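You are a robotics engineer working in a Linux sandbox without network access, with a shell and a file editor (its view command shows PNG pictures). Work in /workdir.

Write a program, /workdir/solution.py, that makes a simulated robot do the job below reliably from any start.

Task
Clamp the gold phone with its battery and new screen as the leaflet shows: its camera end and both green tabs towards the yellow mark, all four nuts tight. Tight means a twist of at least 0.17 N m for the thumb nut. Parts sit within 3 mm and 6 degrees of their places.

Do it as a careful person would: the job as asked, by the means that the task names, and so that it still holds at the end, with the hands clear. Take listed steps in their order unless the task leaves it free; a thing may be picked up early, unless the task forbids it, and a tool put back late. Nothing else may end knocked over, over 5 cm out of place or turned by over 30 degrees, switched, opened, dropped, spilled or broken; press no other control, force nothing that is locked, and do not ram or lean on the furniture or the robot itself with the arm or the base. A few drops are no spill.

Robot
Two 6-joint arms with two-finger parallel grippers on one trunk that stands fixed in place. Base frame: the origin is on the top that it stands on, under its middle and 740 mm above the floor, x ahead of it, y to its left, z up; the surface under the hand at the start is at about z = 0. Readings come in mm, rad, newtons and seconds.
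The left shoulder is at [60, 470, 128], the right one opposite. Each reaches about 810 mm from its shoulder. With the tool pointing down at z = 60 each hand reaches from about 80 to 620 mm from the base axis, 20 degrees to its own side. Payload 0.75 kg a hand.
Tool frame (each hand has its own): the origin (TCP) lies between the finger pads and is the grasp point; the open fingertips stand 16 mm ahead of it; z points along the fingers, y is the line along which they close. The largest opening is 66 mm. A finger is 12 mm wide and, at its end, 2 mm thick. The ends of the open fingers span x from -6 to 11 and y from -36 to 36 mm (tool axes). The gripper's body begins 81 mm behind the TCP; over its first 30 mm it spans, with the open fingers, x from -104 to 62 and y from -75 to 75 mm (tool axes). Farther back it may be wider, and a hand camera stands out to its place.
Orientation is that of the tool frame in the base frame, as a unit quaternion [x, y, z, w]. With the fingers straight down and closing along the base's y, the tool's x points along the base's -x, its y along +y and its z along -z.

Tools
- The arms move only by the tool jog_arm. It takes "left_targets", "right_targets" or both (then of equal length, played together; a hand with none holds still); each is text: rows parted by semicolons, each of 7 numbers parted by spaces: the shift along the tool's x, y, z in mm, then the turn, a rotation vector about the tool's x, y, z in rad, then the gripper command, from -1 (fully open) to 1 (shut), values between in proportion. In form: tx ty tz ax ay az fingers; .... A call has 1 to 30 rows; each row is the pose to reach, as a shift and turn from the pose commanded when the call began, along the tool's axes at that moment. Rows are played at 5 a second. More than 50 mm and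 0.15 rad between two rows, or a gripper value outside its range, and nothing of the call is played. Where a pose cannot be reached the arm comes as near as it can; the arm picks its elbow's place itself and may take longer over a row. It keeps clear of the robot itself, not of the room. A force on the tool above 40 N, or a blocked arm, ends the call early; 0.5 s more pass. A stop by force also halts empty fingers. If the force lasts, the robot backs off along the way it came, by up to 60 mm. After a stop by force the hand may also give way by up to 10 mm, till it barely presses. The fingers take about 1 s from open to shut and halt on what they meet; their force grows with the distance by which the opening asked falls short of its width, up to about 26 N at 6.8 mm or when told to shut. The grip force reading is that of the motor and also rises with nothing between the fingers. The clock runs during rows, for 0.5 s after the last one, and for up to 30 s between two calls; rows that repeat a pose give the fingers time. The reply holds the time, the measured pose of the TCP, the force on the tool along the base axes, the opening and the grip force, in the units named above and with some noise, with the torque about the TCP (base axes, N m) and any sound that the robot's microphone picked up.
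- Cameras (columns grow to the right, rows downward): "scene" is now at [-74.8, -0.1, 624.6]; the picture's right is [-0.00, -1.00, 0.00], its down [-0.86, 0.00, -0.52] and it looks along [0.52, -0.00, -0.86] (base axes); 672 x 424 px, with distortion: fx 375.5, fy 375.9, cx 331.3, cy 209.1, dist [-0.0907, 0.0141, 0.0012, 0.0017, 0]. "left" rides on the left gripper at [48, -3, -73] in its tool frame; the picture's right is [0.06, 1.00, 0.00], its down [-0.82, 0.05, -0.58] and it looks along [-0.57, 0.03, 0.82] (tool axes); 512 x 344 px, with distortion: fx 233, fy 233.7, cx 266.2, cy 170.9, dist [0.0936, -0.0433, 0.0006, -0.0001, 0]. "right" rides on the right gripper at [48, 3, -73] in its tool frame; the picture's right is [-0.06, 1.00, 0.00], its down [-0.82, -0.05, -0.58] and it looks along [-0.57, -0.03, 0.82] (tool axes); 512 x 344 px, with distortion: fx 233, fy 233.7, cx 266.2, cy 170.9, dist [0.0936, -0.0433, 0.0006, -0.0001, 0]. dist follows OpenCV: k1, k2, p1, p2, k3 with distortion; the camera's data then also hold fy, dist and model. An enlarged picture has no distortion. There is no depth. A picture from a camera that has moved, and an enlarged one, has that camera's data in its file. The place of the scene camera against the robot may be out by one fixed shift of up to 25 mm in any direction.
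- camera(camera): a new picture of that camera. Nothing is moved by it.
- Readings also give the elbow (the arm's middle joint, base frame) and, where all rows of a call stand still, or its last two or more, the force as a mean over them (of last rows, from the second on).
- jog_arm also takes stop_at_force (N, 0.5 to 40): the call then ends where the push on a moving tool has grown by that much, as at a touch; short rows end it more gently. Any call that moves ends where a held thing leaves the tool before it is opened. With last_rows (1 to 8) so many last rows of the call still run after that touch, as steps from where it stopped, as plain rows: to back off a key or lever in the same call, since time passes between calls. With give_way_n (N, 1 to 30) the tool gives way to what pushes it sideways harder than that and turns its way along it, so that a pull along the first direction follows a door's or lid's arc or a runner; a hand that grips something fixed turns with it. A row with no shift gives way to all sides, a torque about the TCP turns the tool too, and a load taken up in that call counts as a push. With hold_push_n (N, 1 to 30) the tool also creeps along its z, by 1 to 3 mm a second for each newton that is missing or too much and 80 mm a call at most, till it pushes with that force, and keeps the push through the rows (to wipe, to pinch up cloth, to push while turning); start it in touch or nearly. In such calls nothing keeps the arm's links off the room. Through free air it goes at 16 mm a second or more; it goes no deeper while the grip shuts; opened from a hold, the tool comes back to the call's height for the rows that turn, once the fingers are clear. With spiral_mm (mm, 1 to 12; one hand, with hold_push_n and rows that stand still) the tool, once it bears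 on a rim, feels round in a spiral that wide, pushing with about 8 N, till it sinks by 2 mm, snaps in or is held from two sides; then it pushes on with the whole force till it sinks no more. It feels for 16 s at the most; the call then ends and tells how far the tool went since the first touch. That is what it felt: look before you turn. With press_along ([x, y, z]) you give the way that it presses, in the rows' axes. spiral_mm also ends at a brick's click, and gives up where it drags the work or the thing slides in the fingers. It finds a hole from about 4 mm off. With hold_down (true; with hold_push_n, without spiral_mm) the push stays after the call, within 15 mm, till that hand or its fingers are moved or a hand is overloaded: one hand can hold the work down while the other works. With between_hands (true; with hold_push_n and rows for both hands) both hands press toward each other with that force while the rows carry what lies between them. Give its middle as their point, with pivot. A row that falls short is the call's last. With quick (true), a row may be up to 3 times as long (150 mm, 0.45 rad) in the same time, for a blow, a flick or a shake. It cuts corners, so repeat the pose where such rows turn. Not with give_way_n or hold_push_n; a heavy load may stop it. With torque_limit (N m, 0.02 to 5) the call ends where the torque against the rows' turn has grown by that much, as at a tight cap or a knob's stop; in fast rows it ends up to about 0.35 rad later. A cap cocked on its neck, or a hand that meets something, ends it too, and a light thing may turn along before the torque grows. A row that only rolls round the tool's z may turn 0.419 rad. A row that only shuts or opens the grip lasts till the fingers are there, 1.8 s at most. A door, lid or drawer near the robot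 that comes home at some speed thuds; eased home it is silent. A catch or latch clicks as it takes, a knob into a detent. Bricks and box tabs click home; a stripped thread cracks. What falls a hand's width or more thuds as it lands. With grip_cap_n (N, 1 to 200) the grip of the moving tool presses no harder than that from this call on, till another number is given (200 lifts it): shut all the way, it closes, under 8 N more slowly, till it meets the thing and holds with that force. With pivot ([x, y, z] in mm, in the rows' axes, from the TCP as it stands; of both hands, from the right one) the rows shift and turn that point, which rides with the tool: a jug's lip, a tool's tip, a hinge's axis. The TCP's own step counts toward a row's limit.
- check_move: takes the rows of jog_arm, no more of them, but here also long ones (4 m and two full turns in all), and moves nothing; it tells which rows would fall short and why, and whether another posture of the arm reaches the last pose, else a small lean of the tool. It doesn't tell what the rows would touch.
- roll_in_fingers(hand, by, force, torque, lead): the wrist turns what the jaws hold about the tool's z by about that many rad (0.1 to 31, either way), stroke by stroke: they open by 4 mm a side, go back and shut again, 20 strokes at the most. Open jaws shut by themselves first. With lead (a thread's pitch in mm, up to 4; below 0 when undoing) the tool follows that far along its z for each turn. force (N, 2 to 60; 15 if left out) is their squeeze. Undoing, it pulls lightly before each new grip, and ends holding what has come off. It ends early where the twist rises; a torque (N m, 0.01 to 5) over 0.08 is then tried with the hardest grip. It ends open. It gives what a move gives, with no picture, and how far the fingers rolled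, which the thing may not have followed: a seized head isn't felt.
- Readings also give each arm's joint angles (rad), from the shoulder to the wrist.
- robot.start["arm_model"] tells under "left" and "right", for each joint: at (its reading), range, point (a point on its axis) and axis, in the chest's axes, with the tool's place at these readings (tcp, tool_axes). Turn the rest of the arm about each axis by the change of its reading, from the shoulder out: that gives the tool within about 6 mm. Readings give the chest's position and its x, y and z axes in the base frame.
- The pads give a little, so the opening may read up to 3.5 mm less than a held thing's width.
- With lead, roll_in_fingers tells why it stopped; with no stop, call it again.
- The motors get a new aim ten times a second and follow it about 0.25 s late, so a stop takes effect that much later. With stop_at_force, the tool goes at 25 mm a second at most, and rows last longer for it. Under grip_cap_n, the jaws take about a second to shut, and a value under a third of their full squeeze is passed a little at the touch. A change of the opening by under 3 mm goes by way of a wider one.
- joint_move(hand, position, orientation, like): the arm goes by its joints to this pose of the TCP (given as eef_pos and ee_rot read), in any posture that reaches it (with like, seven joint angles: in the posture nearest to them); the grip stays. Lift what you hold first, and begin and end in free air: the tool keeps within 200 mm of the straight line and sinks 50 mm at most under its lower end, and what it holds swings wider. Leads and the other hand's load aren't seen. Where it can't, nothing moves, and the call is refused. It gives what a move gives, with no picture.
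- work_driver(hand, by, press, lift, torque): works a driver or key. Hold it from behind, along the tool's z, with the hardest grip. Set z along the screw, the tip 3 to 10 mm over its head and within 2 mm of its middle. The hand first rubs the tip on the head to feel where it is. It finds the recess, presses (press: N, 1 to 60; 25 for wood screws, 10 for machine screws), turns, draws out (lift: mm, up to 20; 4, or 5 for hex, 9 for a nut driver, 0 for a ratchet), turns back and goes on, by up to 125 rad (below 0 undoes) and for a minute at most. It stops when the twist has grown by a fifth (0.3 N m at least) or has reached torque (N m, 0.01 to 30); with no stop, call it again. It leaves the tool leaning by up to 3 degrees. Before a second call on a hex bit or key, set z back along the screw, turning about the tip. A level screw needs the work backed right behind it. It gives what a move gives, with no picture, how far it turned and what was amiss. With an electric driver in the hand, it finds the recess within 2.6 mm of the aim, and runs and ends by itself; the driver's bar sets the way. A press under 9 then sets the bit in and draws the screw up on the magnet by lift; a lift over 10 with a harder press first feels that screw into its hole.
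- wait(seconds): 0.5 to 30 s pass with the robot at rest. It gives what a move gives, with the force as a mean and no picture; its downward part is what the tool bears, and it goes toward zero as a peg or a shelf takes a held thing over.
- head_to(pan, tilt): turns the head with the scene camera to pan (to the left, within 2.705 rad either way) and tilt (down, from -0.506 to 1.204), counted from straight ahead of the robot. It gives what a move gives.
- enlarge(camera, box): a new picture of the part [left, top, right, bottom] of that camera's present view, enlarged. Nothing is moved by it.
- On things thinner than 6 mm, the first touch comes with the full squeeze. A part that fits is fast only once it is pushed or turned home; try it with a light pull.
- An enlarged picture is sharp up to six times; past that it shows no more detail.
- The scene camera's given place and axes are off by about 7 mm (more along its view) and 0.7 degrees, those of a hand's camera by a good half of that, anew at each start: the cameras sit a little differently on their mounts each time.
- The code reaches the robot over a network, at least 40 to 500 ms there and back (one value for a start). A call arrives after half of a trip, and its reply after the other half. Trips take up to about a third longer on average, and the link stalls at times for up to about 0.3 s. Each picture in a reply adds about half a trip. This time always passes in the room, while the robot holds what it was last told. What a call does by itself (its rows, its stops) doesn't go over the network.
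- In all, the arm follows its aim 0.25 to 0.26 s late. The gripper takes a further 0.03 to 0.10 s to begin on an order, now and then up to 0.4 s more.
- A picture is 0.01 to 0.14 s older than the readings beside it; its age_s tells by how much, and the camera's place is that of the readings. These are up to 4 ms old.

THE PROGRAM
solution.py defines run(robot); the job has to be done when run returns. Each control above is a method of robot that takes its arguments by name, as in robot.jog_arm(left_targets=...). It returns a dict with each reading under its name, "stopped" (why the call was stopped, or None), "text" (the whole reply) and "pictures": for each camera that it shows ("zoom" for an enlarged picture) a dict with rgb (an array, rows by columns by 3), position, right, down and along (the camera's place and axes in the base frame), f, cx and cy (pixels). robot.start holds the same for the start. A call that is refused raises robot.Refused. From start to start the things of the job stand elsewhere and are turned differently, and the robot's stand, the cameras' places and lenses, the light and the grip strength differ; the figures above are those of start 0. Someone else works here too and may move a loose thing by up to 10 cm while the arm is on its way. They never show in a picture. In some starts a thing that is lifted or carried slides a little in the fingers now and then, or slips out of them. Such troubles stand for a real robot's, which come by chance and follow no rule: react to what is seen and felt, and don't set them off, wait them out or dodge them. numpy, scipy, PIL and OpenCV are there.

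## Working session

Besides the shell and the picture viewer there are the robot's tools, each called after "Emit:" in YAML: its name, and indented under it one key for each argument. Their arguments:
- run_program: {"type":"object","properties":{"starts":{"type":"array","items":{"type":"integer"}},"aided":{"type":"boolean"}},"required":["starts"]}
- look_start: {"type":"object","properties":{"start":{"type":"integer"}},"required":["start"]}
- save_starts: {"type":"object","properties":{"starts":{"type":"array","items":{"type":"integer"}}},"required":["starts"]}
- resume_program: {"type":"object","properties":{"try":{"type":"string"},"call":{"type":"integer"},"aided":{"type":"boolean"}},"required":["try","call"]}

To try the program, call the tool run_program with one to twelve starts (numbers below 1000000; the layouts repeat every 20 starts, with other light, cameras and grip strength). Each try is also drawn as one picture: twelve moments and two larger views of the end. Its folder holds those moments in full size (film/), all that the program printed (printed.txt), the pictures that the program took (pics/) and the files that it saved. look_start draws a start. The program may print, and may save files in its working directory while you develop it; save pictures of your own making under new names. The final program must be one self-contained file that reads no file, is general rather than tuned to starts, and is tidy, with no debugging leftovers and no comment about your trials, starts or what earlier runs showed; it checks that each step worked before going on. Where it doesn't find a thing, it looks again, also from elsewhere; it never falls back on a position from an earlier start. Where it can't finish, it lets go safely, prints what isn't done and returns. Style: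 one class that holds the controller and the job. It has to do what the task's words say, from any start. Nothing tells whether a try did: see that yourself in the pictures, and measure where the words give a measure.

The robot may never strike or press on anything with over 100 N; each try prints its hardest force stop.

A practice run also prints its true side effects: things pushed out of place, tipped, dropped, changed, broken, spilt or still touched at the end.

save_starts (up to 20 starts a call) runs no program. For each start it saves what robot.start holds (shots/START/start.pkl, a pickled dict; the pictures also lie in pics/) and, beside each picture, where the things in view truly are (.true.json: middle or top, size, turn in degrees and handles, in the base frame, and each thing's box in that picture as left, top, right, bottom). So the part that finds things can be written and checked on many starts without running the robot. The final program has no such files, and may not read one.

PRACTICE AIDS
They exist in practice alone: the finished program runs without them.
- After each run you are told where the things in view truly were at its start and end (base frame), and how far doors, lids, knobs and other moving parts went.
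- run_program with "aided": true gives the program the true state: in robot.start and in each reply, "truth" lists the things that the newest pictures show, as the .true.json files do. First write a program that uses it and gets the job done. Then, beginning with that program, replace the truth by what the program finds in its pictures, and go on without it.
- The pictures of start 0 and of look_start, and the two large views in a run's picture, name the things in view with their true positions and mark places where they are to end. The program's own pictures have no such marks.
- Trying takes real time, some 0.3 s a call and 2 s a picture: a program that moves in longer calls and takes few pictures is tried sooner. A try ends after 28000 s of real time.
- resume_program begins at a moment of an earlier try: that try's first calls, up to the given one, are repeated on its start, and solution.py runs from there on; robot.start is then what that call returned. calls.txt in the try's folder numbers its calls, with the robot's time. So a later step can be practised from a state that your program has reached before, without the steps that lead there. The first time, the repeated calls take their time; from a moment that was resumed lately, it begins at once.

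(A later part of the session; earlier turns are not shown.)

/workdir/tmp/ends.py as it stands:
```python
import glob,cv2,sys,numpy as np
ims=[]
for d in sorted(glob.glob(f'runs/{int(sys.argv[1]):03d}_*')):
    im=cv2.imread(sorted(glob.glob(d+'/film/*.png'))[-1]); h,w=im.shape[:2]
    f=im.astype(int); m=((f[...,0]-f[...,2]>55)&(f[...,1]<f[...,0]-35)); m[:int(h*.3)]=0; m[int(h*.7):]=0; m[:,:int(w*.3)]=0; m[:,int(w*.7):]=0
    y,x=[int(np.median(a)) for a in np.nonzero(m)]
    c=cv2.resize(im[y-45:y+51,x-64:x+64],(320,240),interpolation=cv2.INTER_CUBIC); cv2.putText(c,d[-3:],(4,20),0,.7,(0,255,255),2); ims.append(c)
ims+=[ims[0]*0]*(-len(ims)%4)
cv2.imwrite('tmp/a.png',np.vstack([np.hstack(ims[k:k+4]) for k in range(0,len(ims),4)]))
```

View /workdir/tmp/a.png

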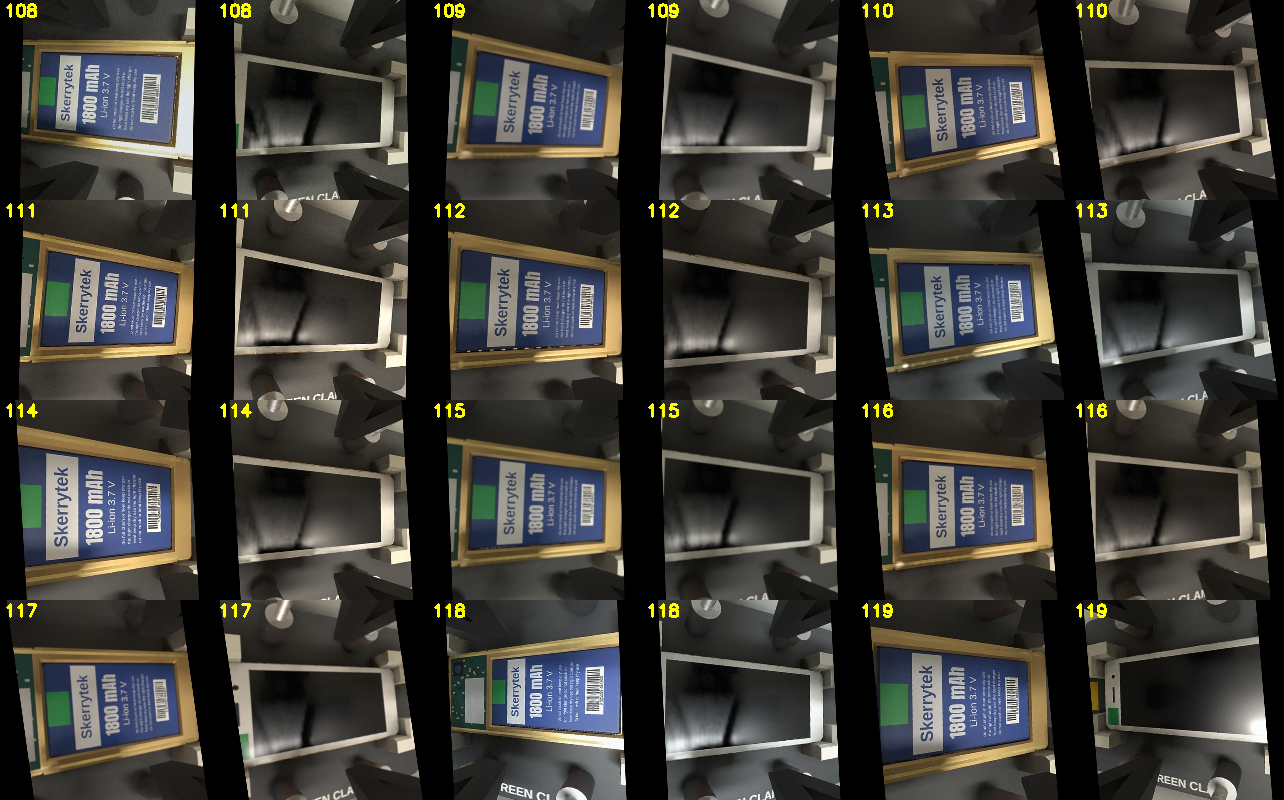

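Emit:
run_program:
  starts: [120,121,122,123,124,125,126,127,128,129,130,131]

```text
start 120: the program ran to its end; ended at 1789 s after 835 calls; force stops 0; side effects: none; picture: runs/032_start120/film.png
truly, at the start (base frame, mm): corner stop middle [167.0, 97.0, 14.0], turned -136.0 degrees; corner stop middle [368.0, -148.0, 22.0], turned -115.0 degrees; corner stop middle [435.0, -394.0, 14.0], turned -113.0 degrees; corner stop middle [326.0, -230.0, 22.0], turned -11.0 degrees; silicone mat middle [277.0, 411.0, 19.0], turned -90.0 degrees; blue battery middle [372.0, 256.0, 18.0], turned -90.0 degrees; gold phone body middle [277.0, 256.0, 20.0], turned -90.0 degrees; new screen middle [467.0, 256.0, 18.0], turned -90.0 degrees; foam pad middle [372.0, 411.0, 20.0], turned -90.0 degrees; pressure plate middle [528.0, 479.0, 22.0], turned -118.0 degrees; cross bar middle [205.0, -360.0, 10.0], turned 27.0 degrees; cross bar middle [537.0, -239.0, 11.0], turned 141.0 degrees; buffer ring middle [474.0, -167.0, 13.0], turned -7.0 degrees; buffer ring middle [192.0, -142.0, 5.0], turned -178.0 degrees; buffer ring middle [200.0, -66.0, 5.0], turned -180.0 degrees; buffer ring middle [393.0, -320.0, 13.0], turned 119.0 degrees
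truly, at the end (base frame, mm): corner stop middle [401.0, 112.0, 34.0], turned 0.0 degrees; corner stop middle [344.0, -10.0, 34.0], turned 180.0 degrees; corner stop middle [344.0, 112.0, 34.0], turned 90.0 degrees; corner stop middle [400.0, -10.0, 34.0], turned -90.0 degrees; silicone mat middle [372.0, 52.0, 22.0], turned -90.0 degrees; gold phone body middle [373.0, 50.0, 29.0], turned -90.0 degrees; new screen middle [372.0, 51.0, 34.0], turned -90.0 degrees; foam pad middle [372.0, 51.0, 40.0], turned -90.0 degrees; pressure plate middle [373.0, 51.0, 58.0], turned -90.0 degrees; cross bar middle [372.0, 20.0, 58.0], turned 180.0 degrees; cross bar middle [372.0, 81.0, 58.0], turned 0.0 degrees; buffer ring middle [424.0, 20.0, 68.0], turned 9.0 degrees; buffer ring middle [424.0, 80.0, 68.0], turned -154.0 degrees; buffer ring middle [320.0, 21.0, 68.0], turned -38.0 degrees; buffer ring middle [321.0, 81.0, 68.0], turned 176.0 degrees; thumb nut middle [320.0, 81.0, 79.0], turned 84.0 degrees
Trying again: the corner stop is not where it was.
The phone is clamped and all four nuts are tight.

start 121: the program ran to its end; ended at 1830 s after 865 calls; force stops 0; side effects: none; picture: runs/032_start121/film.png
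truly, at the start (base frame, mm): corner stop middle [324.0, -246.0, 22.0], turned 119.0 degrees; corner stop middle [338.0, -96.0, 22.0], turned -86.0 degrees; corner stop middle [243.0, -262.0, 22.0], turned 78.0 degrees; corner stop middle [425.0, -284.0, 22.0], turned 92.0 degrees; silicone mat middle [277.0, 411.0, 19.0], turned -90.0 degrees; blue battery middle [372.0, 256.0, 18.0], turned -90.0 degrees; gold phone body middle [277.0, 256.0, 20.0], turned -90.0 degrees; new screen middle [467.0, 256.0, 18.0], turned -90.0 degrees; foam pad middle [372.0, 411.0, 20.0], turned -90.0 degrees; pressure plate middle [509.0, 497.0, 21.0], turned 116.0 degrees; cross bar middle [284.0, -157.0, 13.0], turned 160.0 degrees; cross bar middle [532.0, -247.0, 11.0], turned -20.0 degrees; buffer ring middle [377.0, -263.0, 13.0], turned 29.0 degrees; buffer ring middle [182.0, -206.0, 5.0], turned -75.0 degrees; buffer ring middle [353.0, -329.0, 13.0], turned -96.0 degrees; buffer ring middle [263.0, -322.0, 13.0], turned -136.0 degrees
truly, at the end (base frame, mm): corner stop middle [344.0, -9.0, 34.0], turned -179.0 degrees; corner stop middle [400.0, 113.0, 34.0], turned 0.0 degrees; corner stop middle [400.0, -9.0, 34.0], turned -90.0 degrees; corner stop middle [344.0, 113.0, 34.0], turned 89.0 degrees; silicone mat middle [372.0, 52.0, 22.0], turned -90.0 degrees; gold phone body middle [372.0, 52.0, 29.0], turned -90.0 degrees; foam pad middle [372.0, 52.0, 40.0], turned -90.0 degrees; pressure plate middle [371.0, 52.0, 58.0], turned 90.0 degrees; cross bar middle [372.0, 22.0, 58.0], turned -1.0 degrees; cross bar middle [371.0, 82.0, 58.0], turned -180.0 degrees; buffer ring middle [424.0, 21.0, 68.0], turned -51.0 degrees; buffer ring middle [321.0, 82.0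, 68.0], turned -96.0 degrees; thumb nut middle [320.0, 22.0, 79.0], turned 112.0 degrees; thumb nut middle [424.0, 22.0, 79.0], turned -137.0 degrees; thumb nut middle [320.0, 82.0, 79.0], turned -95.0 degrees; thumb nut middle [424.0, 82.0, 79.0], turned -6.0 degrees
Trying again: the corner stop is not where it was.
The phone is clamped and all four nuts are tight.

start 122: the program ran to its end; ended at 1844 s after 824 calls; force stops 0; side effects: none; picture: runs/032_start122/film.png
truly, at the start (base frame, mm): corner stop middle [361.0, -379.0, 22.0], turned -165.0 degrees; corner stop middle [106.0, -107.0, 14.0], turned 29.0 degrees; corner stop middle [453.0, -414.0, 14.0], turned 163.0 degrees; corner stop middle [426.0, -325.0, 22.0], turned 6.0 degrees; silicone mat middle [227.0, 361.0, 19.0], turned -90.0 degrees; blue battery middle [322.0, 206.0, 18.0], turned -90.0 degrees; gold phone body middle [227.0, 206.0, 20.0], turned -90.0 degrees; new screen middle [417.0, 206.0, 18.0], turned -90.0 degrees; foam pad middle [322.0, 361.0, 20.0], turned -90.0 degrees; pressure plate middle [503.0, 351.0, 19.0], turned 62.0 degrees; cross bar middle [378.0, -200.0, 13.0], turned 90.0 degrees; cross bar middle [559.0, -276.0, 5.0], turned -157.0 degrees; buffer ring middle [166.0, 19.0, 8.0], turned -85.0 degrees; buffer ring middle [425.0, 17.0, 13.0], turned 122.0 degrees; buffer ring middle [422.0, -177.0, 13.0], turned -58.0 degrees; buffer ring middle [225.0, -323.0, 13.0], turned 132.0 degrees
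truly, at the end (base frame, mm): corner stop middle [350.0, -60.0, 34.0], turned -90.0 degrees; corner stop middle [350.0, 62.0, 34.0], turned 1.0 degrees; corner stop middle [294.0, -60.0, 34.0], turned 179.0 degrees; corner stop middle [294.0, 62.0, 34.0], turned 90.0 degrees; silicone mat middle [322.0, 1.0, 22.0], turned -90.0 degrees; gold phone body middle [323.0, 1.0, 29.0], turned -90.0 degrees; new screen middle [322.0, 1.0, 34.0], turned -91.0 degrees; foam pad middle [323.0, 0.0, 40.0], turned -91.0 degrees; pressure plate middle [323.0, 1.0, 58.0], turned 90.0 degrees; cross bar middle [323.0, -29.0, 58.0], turned 0.0 degrees; cross bar middle [323.0, 31.0, 58.0], turned 180.0 degrees; buffer ring middle [270.0, 31.0, 68.0], turned -116.0 degrees; buffer ring middle [375.0, 31.0, 68.0], turned 167.0 degrees; buffer ring middle [375.0, -29.0, 68.0], turned 170.0 degrees; buffer ring middle [270.0, -28.0, 68.0], turned 146.0 degrees; thumb nut middle [374.0, -29.0, 79.0], turned 98.0 degrees
The phone is clamped and all four nuts are tight.

start 123: the program ran to its end; ended at 1657 s after 794 calls; force stops 0; side effects: none; picture: runs/032_start123/film.png
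truly, at the start (base frame, mm): corner stop middle [442.0, -147.0, 22.0], turned -77.0 degrees; corner stop middle [395.0, -414.0, 13.0], turned -179.0 degrees; corner stop middle [449.0, -338.0, 22.0], turned -114.0 degrees; corner stop middle [216.0, -213.0, 22.0], turned 54.0 degrees; silicone mat middle [227.0, 361.0, 19.0], turned -90.0 degrees; blue battery middle [322.0, 206.0, 18.0], turned -90.0 degrees; gold phone body middle [227.0, 206.0, 20.0], turned -90.0 degrees; new screen middle [417.0, 206.0, 18.0], turned -90.0 degrees; foam pad middle [322.0, 361.0, 20.0], turned -90.0 degrees; pressure plate middle [489.0, 348.0, 19.0], turned -70.0 degrees; cross bar middle [278.0, -342.0, 13.0], turned 82.0 degrees; cross bar middle [349.0, -176.0, 13.0], turned -70.0 degrees; buffer ring middle [218.0, 22.0, 13.0], turned 124.0 degrees; buffer ring middle [119.0, -208.0, 5.0], turned 87.0 degrees; buffer ring middle [170.0, -195.0, 9.0], turned 109.0 degrees; buffer ring middle [124.0, -83.0, 5.0], turned 113.0 degrees
truly, at the end (base frame, mm): corner stop middle [350.0, 62.0, 34.0], turned 0.0 degrees; corner stop middle [294.0, 62.0, 34.0], turned 90.0 degrees; corner stop middle [350.0, -60.0, 34.0], turned -89.0 degrees; corner stop middle [293.0, -60.0, 34.0], turned 180.0 degrees; silicone mat middle [321.0, 2.0, 22.0], turned -90.0 degrees; gold phone body middle [322.0, 2.0, 29.0], turned -90.0 degrees; new screen middle [322.0, 0.0, 34.0], turned -90.0 degrees; foam pad middle [322.0, 0.0, 40.0], turned -91.0 degrees; pressure plate middle [322.0, 0.0, 58.0], turned -90.0 degrees; cross bar middle [321.0, -29.0, 58.0], turned 0.0 degrees; cross bar middle [322.0, 31.0, 58.0], turned -180.0 degrees; buffer ring middle [374.0, 30.0, 68.0],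 turned -56.0 degrees; buffer ring middle [374.0, -29.0, 68.0], turned -139.0 degrees; buffer ring middle [270.0, 32.0, 68.0], turned 60.0 degrees; thumb nut middle [270.0, -29.0, 79.0], turned 39.0 degrees; thumb nut middle [270.0, 31.0, 79.0], turned 98.0 degrees
Trying again: the battery does not sit as it should.
Trying again: stopped in row 20 (right hand): the held thing left the tool; the commanded pose is now the measured one.
The phone is clamped and all four nuts are tight.

start 124: the program ran to its end; ended at 1980 s after 834 calls; force stops 0; side effects: none; picture: runs/032_start124/film.png
truly, at the start (base frame, mm): corner stop middle [187.0, -341.0, 14.0], turned -163.0 degrees; corner stop middle [371.0, -284.0, 22.0], turned 65.0 degrees; corner stop middle [500.0, -300.0, 22.0], turned -65.0 degrees; corner stop middle [567.0, -255.0, 14.0], turned -18.0 degrees; silicone mat middle [277.0, 411.0, 19.0], turned -90.0 degrees; blue battery middle [372.0, 256.0, 18.0], turned -90.0 degrees; gold phone body middle [277.0, 256.0, 20.0], turned -90.0 degrees; new screen middle [467.0, 256.0, 18.0], turned -90.0 degrees; foam pad middle [372.0, 411.0, 20.0], turned -90.0 degrees; pressure plate middle [534.0, 456.0, 19.0], turned 83.0 degrees; cross bar middle [199.0, -203.0, 9.0], turned 109.0 degrees; cross bar middle [492.0, -194.0, 13.0], turned -90.0 degrees; buffer ring middle [164.0, 94.0, 5.0], turned 6.0 degrees; buffer ring middle [403.0, -372.0, 5.0], turned 36.0 degrees; buffer ring middle [415.0, -176.0, 13.0], turned 31.0 degrees; buffer ring middle [247.0, -56.0, 13.0], turned -62.0 degrees
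truly, at the end (base frame, mm): corner stop middle [344.0, 112.0, 34.0], turned 90.0 degrees; corner stop middle [344.0, -10.0, 34.0], turned 180.0 degrees; corner stop middle [400.0, -10.0, 34.0], turned -90.0 degrees; corner stop middle [400.0, 112.0, 34.0], turned 0.0 degrees; silicone mat middle [372.0, 52.0, 22.0], turned -90.0 degrees; gold phone body middle [373.0, 50.0, 29.0], turned -90.0 degrees; new screen middle [372.0, 51.0, 34.0], turned -90.0 degrees; foam pad middle [372.0, 52.0, 40.0], turned -90.0 degrees; pressure plate middle [372.0, 52.0, 58.0], turned 90.0 degrees; cross bar middle [372.0, 22.0, 58.0], turned 0.0 degrees; cross bar middle [372.0, 81.0, 58.0], turned 0.0 degrees; buffer ring middle [320.0, 80.0, 68.0], turned 31.0 degrees; thumb nut middle [320.0, 81.0, 79.0], turned 76.0 degrees; thumb nut middle [424.0, 81.0, 79.0], turned 70.0 degrees; thumb nut middle [424.0, 21.0, 79.0], turned -80.0 degrees; thumb nut middle [320.0, 21.0, 79.0], turned -71.0 degrees
Trying again: the corner stop is not where it was.
Trying again: the thumb nut is not where it was.
The phone is clamped and all four nuts are tight.

start 125: the program ran to its end; ended at 1876 s after 790 calls; force stops 0; side effects: none; picture: runs/032_start125/film.png
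truly, at the start (base frame, mm): corner stop middle [181.0, 117.0, 14.0], turned 108.0 degrees; corner stop middle [187.0, 54.0, 14.0], turned 62.0 degrees; corner stop middle [112.0, -13.0, 14.0], turned 15.0 degrees; corner stop middle [274.0, -328.0, 22.0], turned -170.0 degrees; silicone mat middle [277.0, 411.0, 19.0], turned -90.0 degrees; blue battery middle [372.0, 256.0, 18.0], turned -90.0 degrees; gold phone body middle [277.0, 256.0, 20.0], turned -90.0 degrees; new screen middle [467.0, 256.0, 18.0], turned -90.0 degrees; foam pad middle [372.0, 411.0, 20.0], turned -90.0 degrees; pressure plate middle [493.0, 475.0, 26.0], turned 91.0 degrees; cross bar middle [434.0, -375.0, 10.0], turned -108.0 degrees; cross bar middle [467.0, -239.0, 13.0], turned 143.0 degrees; buffer ring middle [446.0, -163.0, 13.0], turned 174.0 degrees; buffer ring middle [258.0, 6.0, 13.0], turned 94.0 degrees; buffer ring middle [432.0, -93.0, 13.0], turned -106.0 degrees; buffer ring middle [193.0, -151.0, 5.0], turned -151.0 degrees
truly, at the end (base frame, mm): corner stop middle [344.0, 111.0, 34.0], turned 90.0 degrees; corner stop middle [401.0, 111.0, 34.0], turned 0.0 degrees; corner stop middle [401.0, -11.0, 34.0], turned -90.0 degrees; corner stop middle [344.0, -11.0, 34.0], turned 180.0 degrees; silicone mat middle [373.0, 51.0, 22.0], turned -90.0 degrees; gold phone body middle [372.0, 50.0, 29.0], turned -90.0 degrees; new screen middle [373.0, 50.0, 34.0], turned -90.0 degrees; foam pad middle [372.0, 50.0, 40.0], turned 89.0 degrees; pressure plate middle [372.0, 51.0, 58.0], turned 91.0 degrees; cross bar middle [372.0, 21.0, 58.0], turned 0.0 degrees; cross bar middle [373.0, 80.0, 58.0], turned 0.0 degrees; buffer ring middle [321.0, 20.0, 68.0], turned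 107.0 degrees; buffer ring middle [321.0, 80.0, 68.0], turned -98.0 degrees; buffer ring middle [425.0, 80.0, 68.0], turned -124.0 degrees; thumb nut middle [424.0, 80.0, 79.0], turned 96.0 degrees; thumb nut middle [320.0, 20.0, 79.0], turned -52.0 degrees
Trying again: the corner stop does not sit as it should.
Trying again: stopped in row 12 (left hand): the held thing left the tool; the commanded pose is now the measured one.
The phone is clamped and all four nuts are tight.

start 126: the program ran to its end; ended at 1823 s after 781 calls; force stops 0; side effects: none; picture: runs/032_start126/film.png
truly, at the start (base frame, mm): corner stop middle [167.0, -29.0, 14.0], turned 94.0 degrees; corner stop middle [183.0, -219.0, 14.0], turned 86.0 degrees; corner stop middle [542.0, -182.0, 14.0], turned -118.0 degrees; corner stop middle [430.0, -288.0, 22.0], turned 70.0 degrees; silicone mat middle [277.0, 411.0, 19.0], turned -90.0 degrees; blue battery middle [372.0, 256.0, 18.0], turned -90.0 degrees; gold phone body middle [277.0, 256.0, 20.0], turned -90.0 degrees; new screen middle [467.0, 256.0, 18.0], turned -90.0 degrees; foam pad middle [372.0, 411.0, 20.0], turned -90.0 degrees; pressure plate middle [546.0, 449.0, 18.0], turned -87.0 degrees; cross bar middle [407.0, -157.0, 13.0], turned 23.0 degrees; cross bar middle [492.0, -194.0, 13.0], turned -90.0 degrees; buffer ring middle [273.0, -330.0, 13.0], turned 79.0 degrees; buffer ring middle [237.0, 90.0, 13.0], turned 73.0 degrees; buffer ring middle [485.0, -63.0, 13.0], turned -169.0 degrees; buffer ring middle [314.0, -79.0, 13.0], turned -153.0 degrees
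truly, at the end (base frame, mm): corner stop middle [400.0, -9.0, 34.0], turned -90.0 degrees; corner stop middle [400.0, 113.0, 34.0], turned 0.0 degrees; corner stop middle [344.0, 113.0, 34.0], turned 90.0 degrees; corner stop middle [343.0, -9.0, 34.0], turned 180.0 degrees; silicone mat middle [371.0, 53.0, 22.0], turned -90.0 degrees; gold phone body middle [371.0, 53.0, 29.0], turned -90.0 degrees; foam pad middle [371.0, 51.0, 40.0], turned -90.0 degrees; pressure plate middle [372.0, 52.0, 58.0], turned -90.0 degrees; cross bar middle [372.0, 23.0, 58.0], turned 0.0 degrees; cross bar middle [371.0, 81.0, 58.0], turned 0.0 degrees; buffer ring middle [320.0, 81.0, 68.0], turned 69.0 degrees; buffer ring middle [424.0, 82.0, 68.0], turned 175.0 degrees; buffer ring middle [424.0, 22.0, 68.0], turned -138.0 degrees; thumb nut middle [320.0, 22.0, 79.0], turned 177.0 degrees; thumb nut middle [424.0, 22.0, 79.0], turned -92.0 degrees; thumb nut middle [320.0, 82.0, 79.0], turned 176.0 degrees
The phone is clamped and all four nuts are tight.

start 127: the program ran to its end; ended at 1935 s after 881 calls; force stops 0; side effects: none; picture: runs/032_start127/film.png
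truly, at the start (base frame, mm): corner stop middle [372.0, -388.0, 14.0], turned 144.0 degrees; corner stop middle [318.0, -78.0, 22.0], turned -177.0 degrees; corner stop middle [272.0, 92.0, 22.0], turned -94.0 degrees; corner stop middle [583.0, -283.0, 14.0], turned 119.0 degrees; silicone mat middle [277.0, 411.0, 19.0], turned -90.0 degrees; blue battery middle [372.0, 256.0, 18.0], turned -90.0 degrees; gold phone body middle [277.0, 256.0, 20.0], turned -90.0 degrees; new screen middle [467.0, 256.0, 18.0], turned -90.0 degrees; foam pad middle [372.0, 411.0, 20.0], turned -90.0 degrees; pressure plate middle [520.0, 389.0, 22.0], turned 102.0 degrees; cross bar middle [245.0, -108.0, 13.0], turned -116.0 degrees; cross bar middle [486.0, -123.0, 13.0], turned 86.0 degrees; buffer ring middle [212.0, 170.0, 5.0], turned -117.0 degrees; buffer ring middle [320.0, -392.0, 5.0], turned 37.0 degrees; buffer ring middle [469.0, 71.0, 13.0], turned 176.0 degrees; buffer ring middle [563.0, -198.0, 5.0], turned -164.0 degrees
truly, at the end (base frame, mm): corner stop middle [344.0, 112.0, 34.0], turned 90.0 degrees; corner stop middle [400.0, -10.0, 34.0], turned -90.0 degrees; corner stop middle [401.0, 112.0, 34.0], turned 0.0 degrees; corner stop middle [344.0, -10.0, 34.0], turned 180.0 degrees; silicone mat middle [372.0, 50.0, 22.0], turned -90.0 degrees; gold phone body middle [373.0, 50.0, 29.0], turned -90.0 degrees; foam pad middle [372.0, 51.0, 40.0], turned -90.0 degrees; pressure plate middle [372.0, 50.0, 58.0], turned 90.0 degrees; cross bar middle [372.0, 20.0, 58.0], turned 0.0 degrees; cross bar middle [372.0, 82.0, 58.0], turned 180.0 degrees; buffer ring middle [320.0, 20.0, 68.0], turned -173.0 degrees; buffer ring middle [424.0, 22.0, 68.0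], turned 29.0 degrees; buffer ring middle [424.0, 81.0, 68.0], turned -80.0 degrees; buffer ring middle [320.0, 81.0, 68.0], turned 165.0 degrees; thumb nut middle [320.0, 21.0, 79.0], turned -15.0 degrees; thumb nut middle [424.0, 81.0, 79.0], turned -172.0 degrees
Trying again: the thumb nut can't be made out on its stud.
Trying again: the thumb nut can't be made out on its stud.
Trying again: the fingers do not meet the thumb nut as they should.
The phone is clamped and all four nuts are tight.

start 128: the program ran to its end; ended at 1801 s after 802 calls; force stops 0; side effects: none; picture: runs/032_start128/film.png
truly, at the start (base frame, mm): corner stop middle [211.0, -3.0, 14.0], turned -98.0 degrees; corner stop middle [140.0, -61.0, 14.0], turned -49.0 degrees; corner stop middle [198.0, -282.0, 14.0], turned -79.0 degrees; corner stop middle [497.0, -85.0, 22.0], turned 71.0 degrees; silicone mat middle [277.0, 361.0, 19.0], turned -90.0 degrees; blue battery middle [372.0, 206.0, 18.0], turned -90.0 degrees; gold phone body middle [277.0, 206.0, 20.0], turned -90.0 degrees; new screen middle [467.0, 206.0, 18.0], turned -90.0 degrees; foam pad middle [372.0, 361.0, 20.0], turned -90.0 degrees; pressure plate middle [514.0, 373.0, 25.0], turned 29.0 degrees; cross bar middle [246.0, -448.0, 5.0], turned 146.0 degrees; cross bar middle [516.0, -294.0, 13.0], turned -102.0 degrees; buffer ring middle [319.0, -269.0, 13.0], turned 146.0 degrees; buffer ring middle [194.0, 90.0, 5.0], turned -115.0 degrees; buffer ring middle [221.0, -116.0, 9.0], turned -153.0 degrees; buffer ring middle [375.0, -197.0, 13.0], turned 106.0 degrees
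truly, at the end (base frame, mm): corner stop middle [400.0, 62.0, 34.0], turned 0.0 degrees; corner stop middle [400.0, -60.0, 34.0], turned -90.0 degrees; corner stop middle [343.0, -60.0, 34.0], turned -180.0 degrees; corner stop middle [344.0, 62.0, 34.0], turned 90.0 degrees; silicone mat middle [372.0, 0.0, 22.0], turned -90.0 degrees; gold phone body middle [372.0, 1.0, 29.0], turned -90.0 degrees; foam pad middle [371.0, 1.0, 40.0], turned -90.0 degrees; pressure plate middle [371.0, 1.0, 58.0], turned -90.0 degrees; cross bar middle [371.0, -29.0, 58.0], turned 0.0 degrees; cross bar middle [371.0, 31.0, 58.0], turned 180.0 degrees; buffer ring middle [423.0, 31.0, 68.0], turned -82.0 degrees; buffer ring middle [320.0, 31.0, 68.0], turned 50.0 degrees; buffer ring middle [424.0, -29.0, 68.0], turned 109.0 degrees; thumb nut middle [424.0, -29.0, 79.0], turned 34.0 degrees; thumb nut middle [320.0, 31.0, 79.0], turned -118.0 degrees; thumb nut middle [424.0, 31.0, 79.0], turned 58.0 degrees
The phone is clamped and all four nuts are tight.

start 129: the program ran to its end; ended at 3396 s after 1398 calls; force stops 2, the hardest at 78 N; side effects: none; picture: runs/032_start129/film.png
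truly, at the start (base frame, mm): corner stop middle [488.0, 2.0, 22.0], turned -137.0 degrees; corner stop middle [536.0, -382.0, 14.0], turned 65.0 degrees; corner stop middle [233.0, -23.0, 22.0], turned 69.0 degrees; corner stop middle [150.0, -9.0, 14.0], turned 172.0 degrees; silicone mat middle [277.0, 411.0, 19.0], turned -90.0 degrees; blue battery middle [372.0, 256.0, 18.0], turned -90.0 degrees; gold phone body middle [277.0, 256.0, 20.0], turned -90.0 degrees; new screen middle [467.0, 256.0, 18.0], turned -90.0 degrees; foam pad middle [372.0, 411.0, 20.0], turned -90.0 degrees; pressure plate middle [494.0, 400.0, 28.0], turned 16.0 degrees; cross bar middle [266.0, -372.0, 10.0], turned -91.0 degrees; cross bar middle [622.0, -254.0, 5.0], turned 131.0 degrees; buffer ring middle [480.0, -47.0, 13.0], turned 88.0 degrees; buffer ring middle [255.0, 122.0, 13.0], turned 60.0 degrees; buffer ring middle [219.0, -303.0, 9.0], turned 82.0 degrees; buffer ring middle [120.0, -144.0, 5.0], turned 71.0 degrees
truly, at the end (base frame, mm): corner stop middle [345.0, 112.0, 34.0], turned 90.0 degrees; corner stop middle [402.0, 112.0, 34.0], turned 1.0 degrees; corner stop middle [401.0, -10.0, 34.0], turned -90.0 degrees; corner stop middle [345.0, -10.0, 34.0], turned 180.0 degrees; silicone mat middle [374.0, 51.0, 22.0], turned -90.0 degrees; gold phone body middle [374.0, 51.0, 29.0], turned -90.0 degrees; new screen middle [373.0, 51.0, 34.0], turned -90.0 degrees; foam pad middle [374.0, 51.0, 40.0], turned -90.0 degrees; pressure plate middle [373.0, 51.0, 58.0], turned -90.0 degrees; cross bar middle [374.0, 21.0, 58.0], turned 0.0 degrees; cross bar middle [373.0, 81.0, 58.0], turned 0.0 degrees; buffer ring middle [322.0, 82.0, 68.0], turned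 102.0 degrees; buffer ring middle [322.0, 21.0, 68.0], turned 58.0 degrees; buffer ring middle [425.0, 82.0, 68.0], turned -54.0 degrees; buffer ring middle [426.0, 22.0, 68.0], turned 110.0 degrees; thumb nut middle [212.0, -387.0, 7.0], turned -52.0 degrees
Trying again: the corner stop does not sit as it should.
Trying again: stopped in row 8 (left hand): the held thing left the tool; the commanded pose is now the measured one.
Trying again: stopped in row 8 (left hand): the force on the tool passed its limit at 45 N (the readings are from after the stop); the commanded pose is now the measured one.
Trying again: stopped in row 8 (left hand): the held thing left the tool; the commanded pose is now the measured one.
Trying again: the thumb nut can't be made out on its stud.
Trying again: no thumb nut lies where it can be gripped.
Trying again: no thumb nut lies where it can be gripped.
Trying again: no thumb nut lies where it can be gripped.
Trying again: the thumb nut is not where it was.
Trying again: no thumb nut lies where it can be gripped.
Trying again: no thumb nut lies where it can be gripped.
Trying again: no thumb nut lies where it can be gripped.
Trying again: no thumb nut lies where it can be gripped.
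Trying again: no thumb nut lies where it can be gripped.
Trying again: no thumb nut lies where it can be gripped.
Trying again: no thumb nut lies where it can be gripped.
Trying again: no thumb nut lies where it can be gripped.
Trying again: no thumb nut lies where it can be gripped.
Trying again: no thumb nut lies where it can be gripped.
Giving up: Setback: the thumb nut could not be put on.
Not done: put on a thumb nut, put on a thumb nut, tighten a thumb nut, tighten a thumb nut, tighten a thumb nut, tighten a thumb nut.

start 130: the program ran to its end; ended at 2077 s after 825 calls; force stops 0; side effects: none; picture: runs/032_start130/film.png
truly, at the start (base frame, mm): corner stop middle [240.0, -49.0, 22.0], turned -140.0 degrees; corner stop middle [428.0, -326.0, 22.0], turned 33.0 degrees; corner stop middle [119.0, -317.0, 14.0], turned -119.0 degrees; corner stop middle [477.0, -392.0, 14.0], turned -52.0 degrees; silicone mat middle [277.0, 411.0, 19.0], turned -90.0 degrees; blue battery middle [372.0, 256.0, 18.0], turned -90.0 degrees; gold phone body middle [277.0, 256.0, 20.0], turned -90.0 degrees; new screen middle [467.0, 256.0, 18.0], turned -90.0 degrees; foam pad middle [372.0, 411.0, 20.0], turned -90.0 degrees; pressure plate middle [552.0, 392.0, 19.0], turned 23.0 degrees; cross bar middle [442.0, -194.0, 13.0], turned -90.0 degrees; cross bar middle [540.0, -235.0, 11.0], turned -174.0 degrees; buffer ring middle [325.0, -221.0, 13.0], turned 142.0 degrees; buffer ring middle [186.0, -167.0, 5.0], turned 144.0 degrees; buffer ring middle [219.0, -363.0, 5.0], turned -55.0 degrees; buffer ring middle [337.0, -123.0, 13.0], turned 137.0 degrees
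truly, at the end (base frame, mm): corner stop middle [344.0, -10.0, 34.0], turned 180.0 degrees; corner stop middle [400.0, -10.0, 34.0], turned -90.0 degrees; corner stop middle [344.0, 113.0, 34.0], turned 90.0 degrees; corner stop middle [401.0, 113.0, 34.0], turned 0.0 degrees; silicone mat middle [372.0, 52.0, 22.0], turned -90.0 degrees; gold phone body middle [372.0, 52.0, 29.0], turned -90.0 degrees; new screen middle [371.0, 51.0, 34.0], turned -90.0 degrees; foam pad middle [372.0, 51.0, 40.0], turned -90.0 degrees; pressure plate middle [372.0, 51.0, 58.0], turned -90.0 degrees; cross bar middle [372.0, 81.0, 58.0], turned 0.0 degrees; cross bar middle [372.0, 21.0, 58.0], turned 180.0 degrees; buffer ring middle [320.0, 81.0, 68.0], turned -175.0 degrees; buffer ring middle [424.0, 81.0, 68.0], turned -156.0 degrees; buffer ring middle [425.0, 22.0, 68.0], turned 137.0 degrees; thumb nut middle [320.0, 22.0, 79.0], turned 101.0 degrees; thumb nut middle [424.0, 21.0, 79.0], turned -95.0 degrees
Trying again: the corner stop is not where it was.
The phone is clamped and all four nuts are tight.

start 131: the program ran to its end; ended at 1692 s after 789 calls; force stops 0; side effects: none; picture: runs/032_start131/film.png
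truly, at the start (base frame, mm): corner stop middle [190.0, 172.0, 14.0], turned -65.0 degrees; corner stop middle [365.0, -317.0, 22.0], turned 27.0 degrees; corner stop middle [489.0, -121.0, 22.0], turned -53.0 degrees; corner stop middle [66.0, -251.0, 14.0], turned -3.0 degrees; silicone mat middle [277.0, 411.0, 19.0], turned -90.0 degrees; blue battery middle [372.0, 256.0, 18.0], turned -90.0 degrees; gold phone body middle [277.0, 256.0, 20.0], turned -90.0 degrees; new screen middle [467.0, 256.0, 18.0], turned -90.0 degrees; foam pad middle [372.0, 411.0, 20.0], turned -90.0 degrees; pressure plate middle [550.0, 403.0, 19.0], turned 27.0 degrees; cross bar middle [442.0, -194.0, 13.0], turned -90.0 degrees; cross bar middle [501.0, -251.0, 13.0], turned -100.0 degrees; buffer ring middle [312.0, -377.0, 5.0], turned 130.0 degrees; buffer ring middle [312.0, -208.0, 13.0], turned 39.0 degrees; buffer ring middle [607.0, -196.0, 5.0], turned 32.0 degrees; buffer ring middle [94.0, -13.0, 5.0], turned -68.0 degrees
truly, at the end (base frame, mm): corner stop middle [401.0, 113.0, 34.0], turned 0.0 degrees; corner stop middle [344.0, -10.0, 34.0], turned 180.0 degrees; corner stop middle [344.0, 113.0, 34.0], turned 90.0 degrees; corner stop middle [400.0, -10.0, 34.0], turned -90.0 degrees; silicone mat middle [373.0, 52.0, 22.0], turned -90.0 degrees; gold phone body middle [372.0, 52.0, 29.0], turned -90.0 degrees; new screen middle [373.0, 51.0, 34.0], turned -90.0 degrees; foam pad middle [372.0, 51.0, 40.0], turned -90.0 degrees; pressure plate middle [373.0, 51.0, 58.0], turned -90.0 degrees; cross bar middle [372.0, 22.0, 58.0], turned 180.0 degrees; cross bar middle [373.0, 81.0, 58.0], turned 0.0 degrees; buffer ring middle [424.0, 82.0, 68.0],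 turned 102.0 degrees; buffer ring middle [321.0, 81.0, 68.0], turned 67.0 degrees; buffer ring middle [425.0, 22.0, 68.0], turned -9.0 degrees; thumb nut middle [424.0, 82.0, 79.0], turned -16.0 degrees; thumb nut middle [424.0, 22.0, 79.0], turned 146.0 degrees
Trying again: the corner stop is not where it was.
The phone is clamped and all four nuts are tight.
```

```bash
cd /workdir && cmp solution.py tmp/final_v1.py && echo same && ls runs/032_start129 | head && cat runs/032_start129/printed.txt | cut -c1-220 | uniq -c && ls runs/032_start129/pics | wc -l && python3 tmp/ends.py 32
```

```text
same
calls.txt
film
film.png
pics
printed.txt
solution.py
      1 Trying again: the corner stop does not sit as it should.
      1 Trying again: stopped in row 8 (left hand): the held thing left the tool; the commanded pose is now the measured one.
      1 Trying again: stopped in row 8 (left hand): the force on the tool passed its limit at 45 N (the readings are from after the stop); the commanded pose is now the measured one.
      1 Trying again: stopped in row 8 (left hand): the held thing left the tool; the commanded pose is now the measured one.
      1 Trying again: the thumb nut can't be made out on its stud.
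      3 Trying again: no thumb nut lies where it can be gripped.
      1 Trying again: the thumb nut is not where it was.
     10 Trying again: no thumb nut lies where it can be gripped.
      1 Giving up: Setback: the thumb nut could not be put on.
      1 Not done: put on a thumb nut, put on a thumb nut, tighten a thumb nut, tighten a thumb nut, tighten a thumb nut, tighten a thumb nut.
1432
```

View /workdir/tmp/a.png

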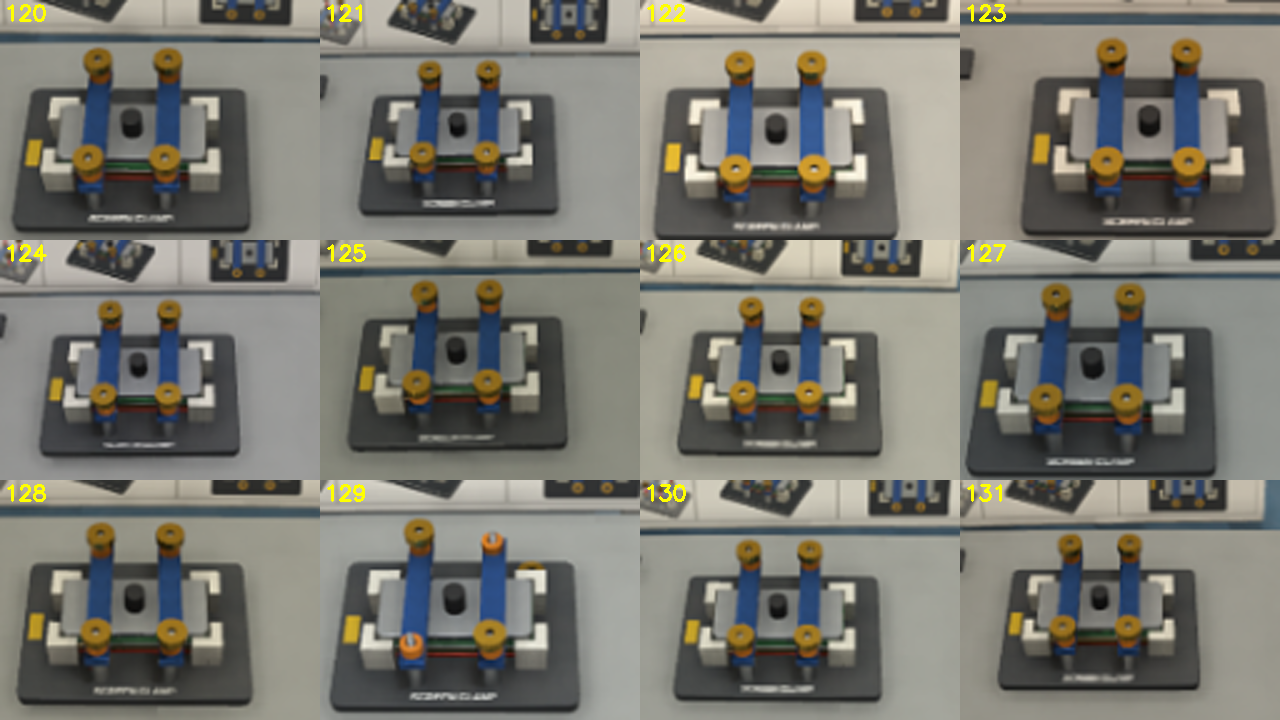

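```bash
cd /workdir && grep -n -i "stop\|left the" runs/032_start129/calls.txt | cut -c1-260 | head -20; sed -n 1,5p runs/032_start129/calls.txt | cut -c1-300; cat src/g_plan.py
```

```text
1 1.9 s joint_move
2 3.7 s joint_move
3 5.1 s head_to
4 5.5 s camera
5 5.9 s enlarge

    # ------------------------------------------------------------ planning

    def strain(self, hand, T, rise):
        """How awkward it is for the arm to come down to this tool pose from so far above it: by its joints,
        its nearness to its own shoulder, its lean, and how often things went wrong in that pose."""
        if T[2, 2] > -0.55 or abs(T[2, 1]) > 0.65:
            return np.inf
        low, q = self.angles(hand, T), self.angles(hand, backed(T, rise))
        if low is None or q is None or q[2] < 0.42:
            return np.inf
        palm = apply(forward(hand, low), [(0, 0, -50), (0, 75, -95), (0, -75, -95)])
        cramped = (192, 124, 124) - np.linalg.norm((palm - SHOULDER[hand])[:, :2], axis=1)
        excess = np.maximum([1 - q[2], 0.7 - q[4], q[4] - 1.9, abs(q[5]) - 2.4, *cramped], 0)
        failures = sum(side == hand and np.hypot(*(T - other)[:2, 3]) < 12 and (T * other)[:3, :3].sum() > 2.97
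                       for side, other in self.failed_poses)
        return excess ** 2 @ (9, 6, 10, 4, 0.025, 0.04, 0.04) + 0.02 * abs(q[5]) + 7 * (1 + T[2, 2]) + 5 * failures

    def crowding(self, hand, T, opening, obstacles):
        """How near the hand comes to things on its way down to this tool pose."""
        cost = 0.0
        for height, needed, wanted in ((0, 0.3, 0.3), (4, 1.5, 4.5), (14, 2, 6), (30, 2, 6)):
            for piece, more in zip(self.hand_bodies(hand, backed(T, height), opening), (0, 8)):
                room = min(piece.low[2], clearance(piece, obstacles, wanted + 2 * more))
                if room < needed + more:
                    return np.inf
                cost += 0.15 * max(wanted + 2 * more - room, 0) / (1 + more / 2)
        return cost

    def reaching(self, shape, T, obstacles, rise, slits, floor=-np.inf):
        """A function that gives, for a hand and a grip, the best way to a part at this pose: its cost,
        the part's spin and the fingers' opening (slits: how much wider than the part, the best first)."""
        @lru_cache(None)
        def best(hand, index):
            grip, result = shape.grips[index], Record(cost=np.inf)
            tools = [T @ spin @ grip.pose for spin in shape.spins]
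            strains = [self.strain(hand, tool, rise) for tool in tools]
            for k, (rank, slit) in product(np.argsort(strains), enumerate(slits)):
                cost, spin, opening = strains[k] + 0.6 * rank, shape.spins[k], min(grip.width + slit, MAX_GAP)
                if cost < result.cost - 0.05:
                    cost += self.crowding(hand, raised(tools[k], shortfall(tools[k], floor)), opening, obstacles)
                    if cost < result.cost:
                        result = Record(cost=cost, spin=spin, opening=opening)
            return result
        return best

    def cheapest(self, shape, start, end):
        """The best hand and grip to take a part in one of these ways and set it down in one of those."""
        result = Record(cost=np.inf)
        for hand, (index, grip) in product(HANDS, enumerate(shape.grips)):
            if grip.cost < result.cost and grip.cost + start(hand, index).cost < result.cost:
                cost = grip.cost + start(hand, index).cost + end(hand, index).cost
                if cost < result.cost:
                    result = Record(cost=cost, hand=hand, grip=grip, take=start(hand, index), leave=end(hand, index))
        return result

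    def free_places(self, part):
        """Bare patches of table or board, with room for this part, that both hands reach."""
        shape, places, obstacles = part.shape, [], self.obstacles(part)
        things = [other for other in obstacles if other is not self.board[0]]
        for place in apply(self.origin, block(range(130, 340, 15), range(-120, 121, 20), [0])):
            disc = place * (1, 1, 0) + prism(circle(shape.radius + 10, count=8), 60, 60)
            heights = [60 - height_above(point[None], self.board) for point in disc[::2]]
            patch = body(make_shape([post(shape.radius, 0, 30, place[:2])]))
            room = clearance(patch, things, 45)
            if np.ptp(heights) < 1 and room > 18:
                reach = max(np.linalg.norm((apply(self.origin, SHOULDER[hand]) - place)[:2]) for hand in HANDS)
                places.append((max(reach, 520) - 3 * room, place * (1, 1, 0) + UP * max(heights[0], 0)))
        chosen = []
        for _, place in sorted(places, key=lambda option: option[0]):
            if all(np.linalg.norm(place - other) > 50 for other in chosen):
                chosen.append(place)
        return chosen[:3]

    def best_move(self, step, leeway):
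        """The best move that brings a loose part to the step's seat or, failing that, nearer to it.
        leeway: by how much the fingertips may land too early on what lies beside the part."""
        shape, moves, loose = KINDS[step.kind], [], self.loose(step.kind)
        loose = [part for part in loose if self.on_clamp(part)] or loose
        starts = [self.reaching(shape, raised(part.pose, leeway), self.obstacles(part), 25, (12, 7)) for part in loose]
        seat = self.reaching(shape, raised(self.clamp @ step.seat, step.lead_in), self.obstacles(), step.entry + 5,
                             (6,), self.clamp[2, 3] + step.floor + leeway)

        def stand_up(hand, index):
            way = shape.grips[index].pose[:3, 2]
            droppable = any(lean[2] @ way < -0.55 for lean, _ in shape.drops)
            return Record(cost=0 if way[2] < -0.55 else 15 if droppable else np.inf)

        def consider(move, part, penalty, goal=None, rest=None):
            move.cost += penalty + part.mishaps
            move.part, move.goal, move.rest, move.leeway = part, goal, rest, leeway
            moves.append(move)

        def best():
            return min(moves, key=lambda move: move.cost, default=Record(cost=np.inf))

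        def stage(part, start, penalty, goal, rest):
            obstacles = self.obstacles(part)
            move = self.cheapest(shape, start, self.reaching(shape, goal, obstacles, 25, (10,)))
            if move.cost + penalty < best().cost:
                onward = seat if rest[2, 2] > 0.5 else stand_up
                move.cost += self.cheapest(shape, self.reaching(shape, rest, obstacles, 25, (12,)), onward).cost
            consider(move, part, penalty, goal, rest)

        for part, start in zip(loose, starts):
            consider(self.cheapest(shape, start, seat), part, 0)
            for u, v in QUARTERS if shape.riser and best().cost > 3 and not self.on_clamp(part) else ():
                nudged = part.pose @ pose((7 * u, 20 * v, 0))
                stage(part, start, 2, nudged, nudged)
        for (lean, stance), (part, start) in product(shape.landings, zip(loose, starts)):
            upright, rise, tipped = stance[2, 2] > 0.5, stance[2, 2] - part.pose[2, 2], (lean != stance).any()
            penalty = 3 + 2 * tipped + (0 if upright else 12 if rise > 0.5 else 20)
            if best().cost < penalty + 0.5 or rise < (0.5 if tipped and upright else -0.3):
                continue
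            for place in self.free_places(part):
                for heading in turns(1 if shape.round and upright and not tipped else 12):
                    stage(part, start, penalty, *(standing(shape, place, heading @ turn) for turn in (lean, stance)))
                if best().cost < penalty + 3:
                    break
        return best()

    def plan(self, step):
        moves = (self.best_move(step, leeway) for leeway in (0, 2.5, 6))
        return next((move for move in moves if move.cost < np.inf), None)

    def pushes(self, part, obstacles):
        """Ways for a part to slide downhill or into the open: the direction, how far it can go and where the
        fingertips start, behind the part or, to drag a small one, on its top."""
        small = part.shape.small
        points, middle = apply(part.pose, part.shape.points), apply(part.pose, part.shape.middle)
        for turn in turns(24 if small else 4):
            way = flattened(part.pose)[:3, :3] @ turn[:, 0]
            rooms = [clearance(body(part.shape, pose(way * run + UP * 1.5) @ part.pose), obstacles, 0)
                     for run in range(30)]
            run = np.argmax(np.r_[rooms, -np.inf] < rooms[0] - 1)
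            ahead, slope = (points - middle) @ way, part.pose[:3, 2] @ way * part.pose[2, 2]
            if slope > (0.2 if small else 0.08) or run == 30 and slope > -0.1:
                rear, top = ahead.min(), points[ahead < ahead.min() + 3, 2].max()
                starts = [(rear - margin, 0, top - depth, -margin - depth) for margin in (10, 6) for depth in (8, 4)]
                starts += [(along, aside, points[:, 2].max() - 2.5, 10 + abs(along) + abs(aside))
                           for along, aside in ((0, 0), (0, 6), (0, -6), (6, 0)) if small]
                for along, aside, height, cost in starts:
                    place = middle * (1, 1, 0) + way * along + np.cross(UP, way) * aside + UP * height
                    yield Record(place=place, way=way, run=run + 5, behind=along < 0, cost=0.2 * cost - 40 * slope)

    def best_nudge(self, part):
        """The best hand and poses to push a part with the shut fingers."""
        obstacles, result = self.obstacles(part), Record(cost=np.inf)
        leans = (0, 8, -8, 15, -15, 30, -30, 45, -45)
        for push, hand, heading, lean in product(self.pushes(part, obstacles), HANDS, turns(8), leans):
            start = pose(push.place, heading @ pointing_down(0, lean * DEG)) @ pose(-PAD)
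            cost = push.cost + self.strain(hand, start, 25)
            if cost < result.cost:
                gap = clearance(body(fingers(0), start), [body(part.shape, part.pose)], 15)
                end = pose(push.way * (max(gap, 0) + push.run)) @ start
                path = (pose((end - start)[:3, 3] * share) @ start for share in (0, 0.33, 0.67, 1))
                cost += self.strain(hand, end, 25) + sum(self.crowding(hand, T, 0, obstacles) for T in path)
                if cost < result.cost and (gap > 1 or not push.behind):
                    result = Record(cost=cost, hand=hand, start=start, end=end)
        return result
```

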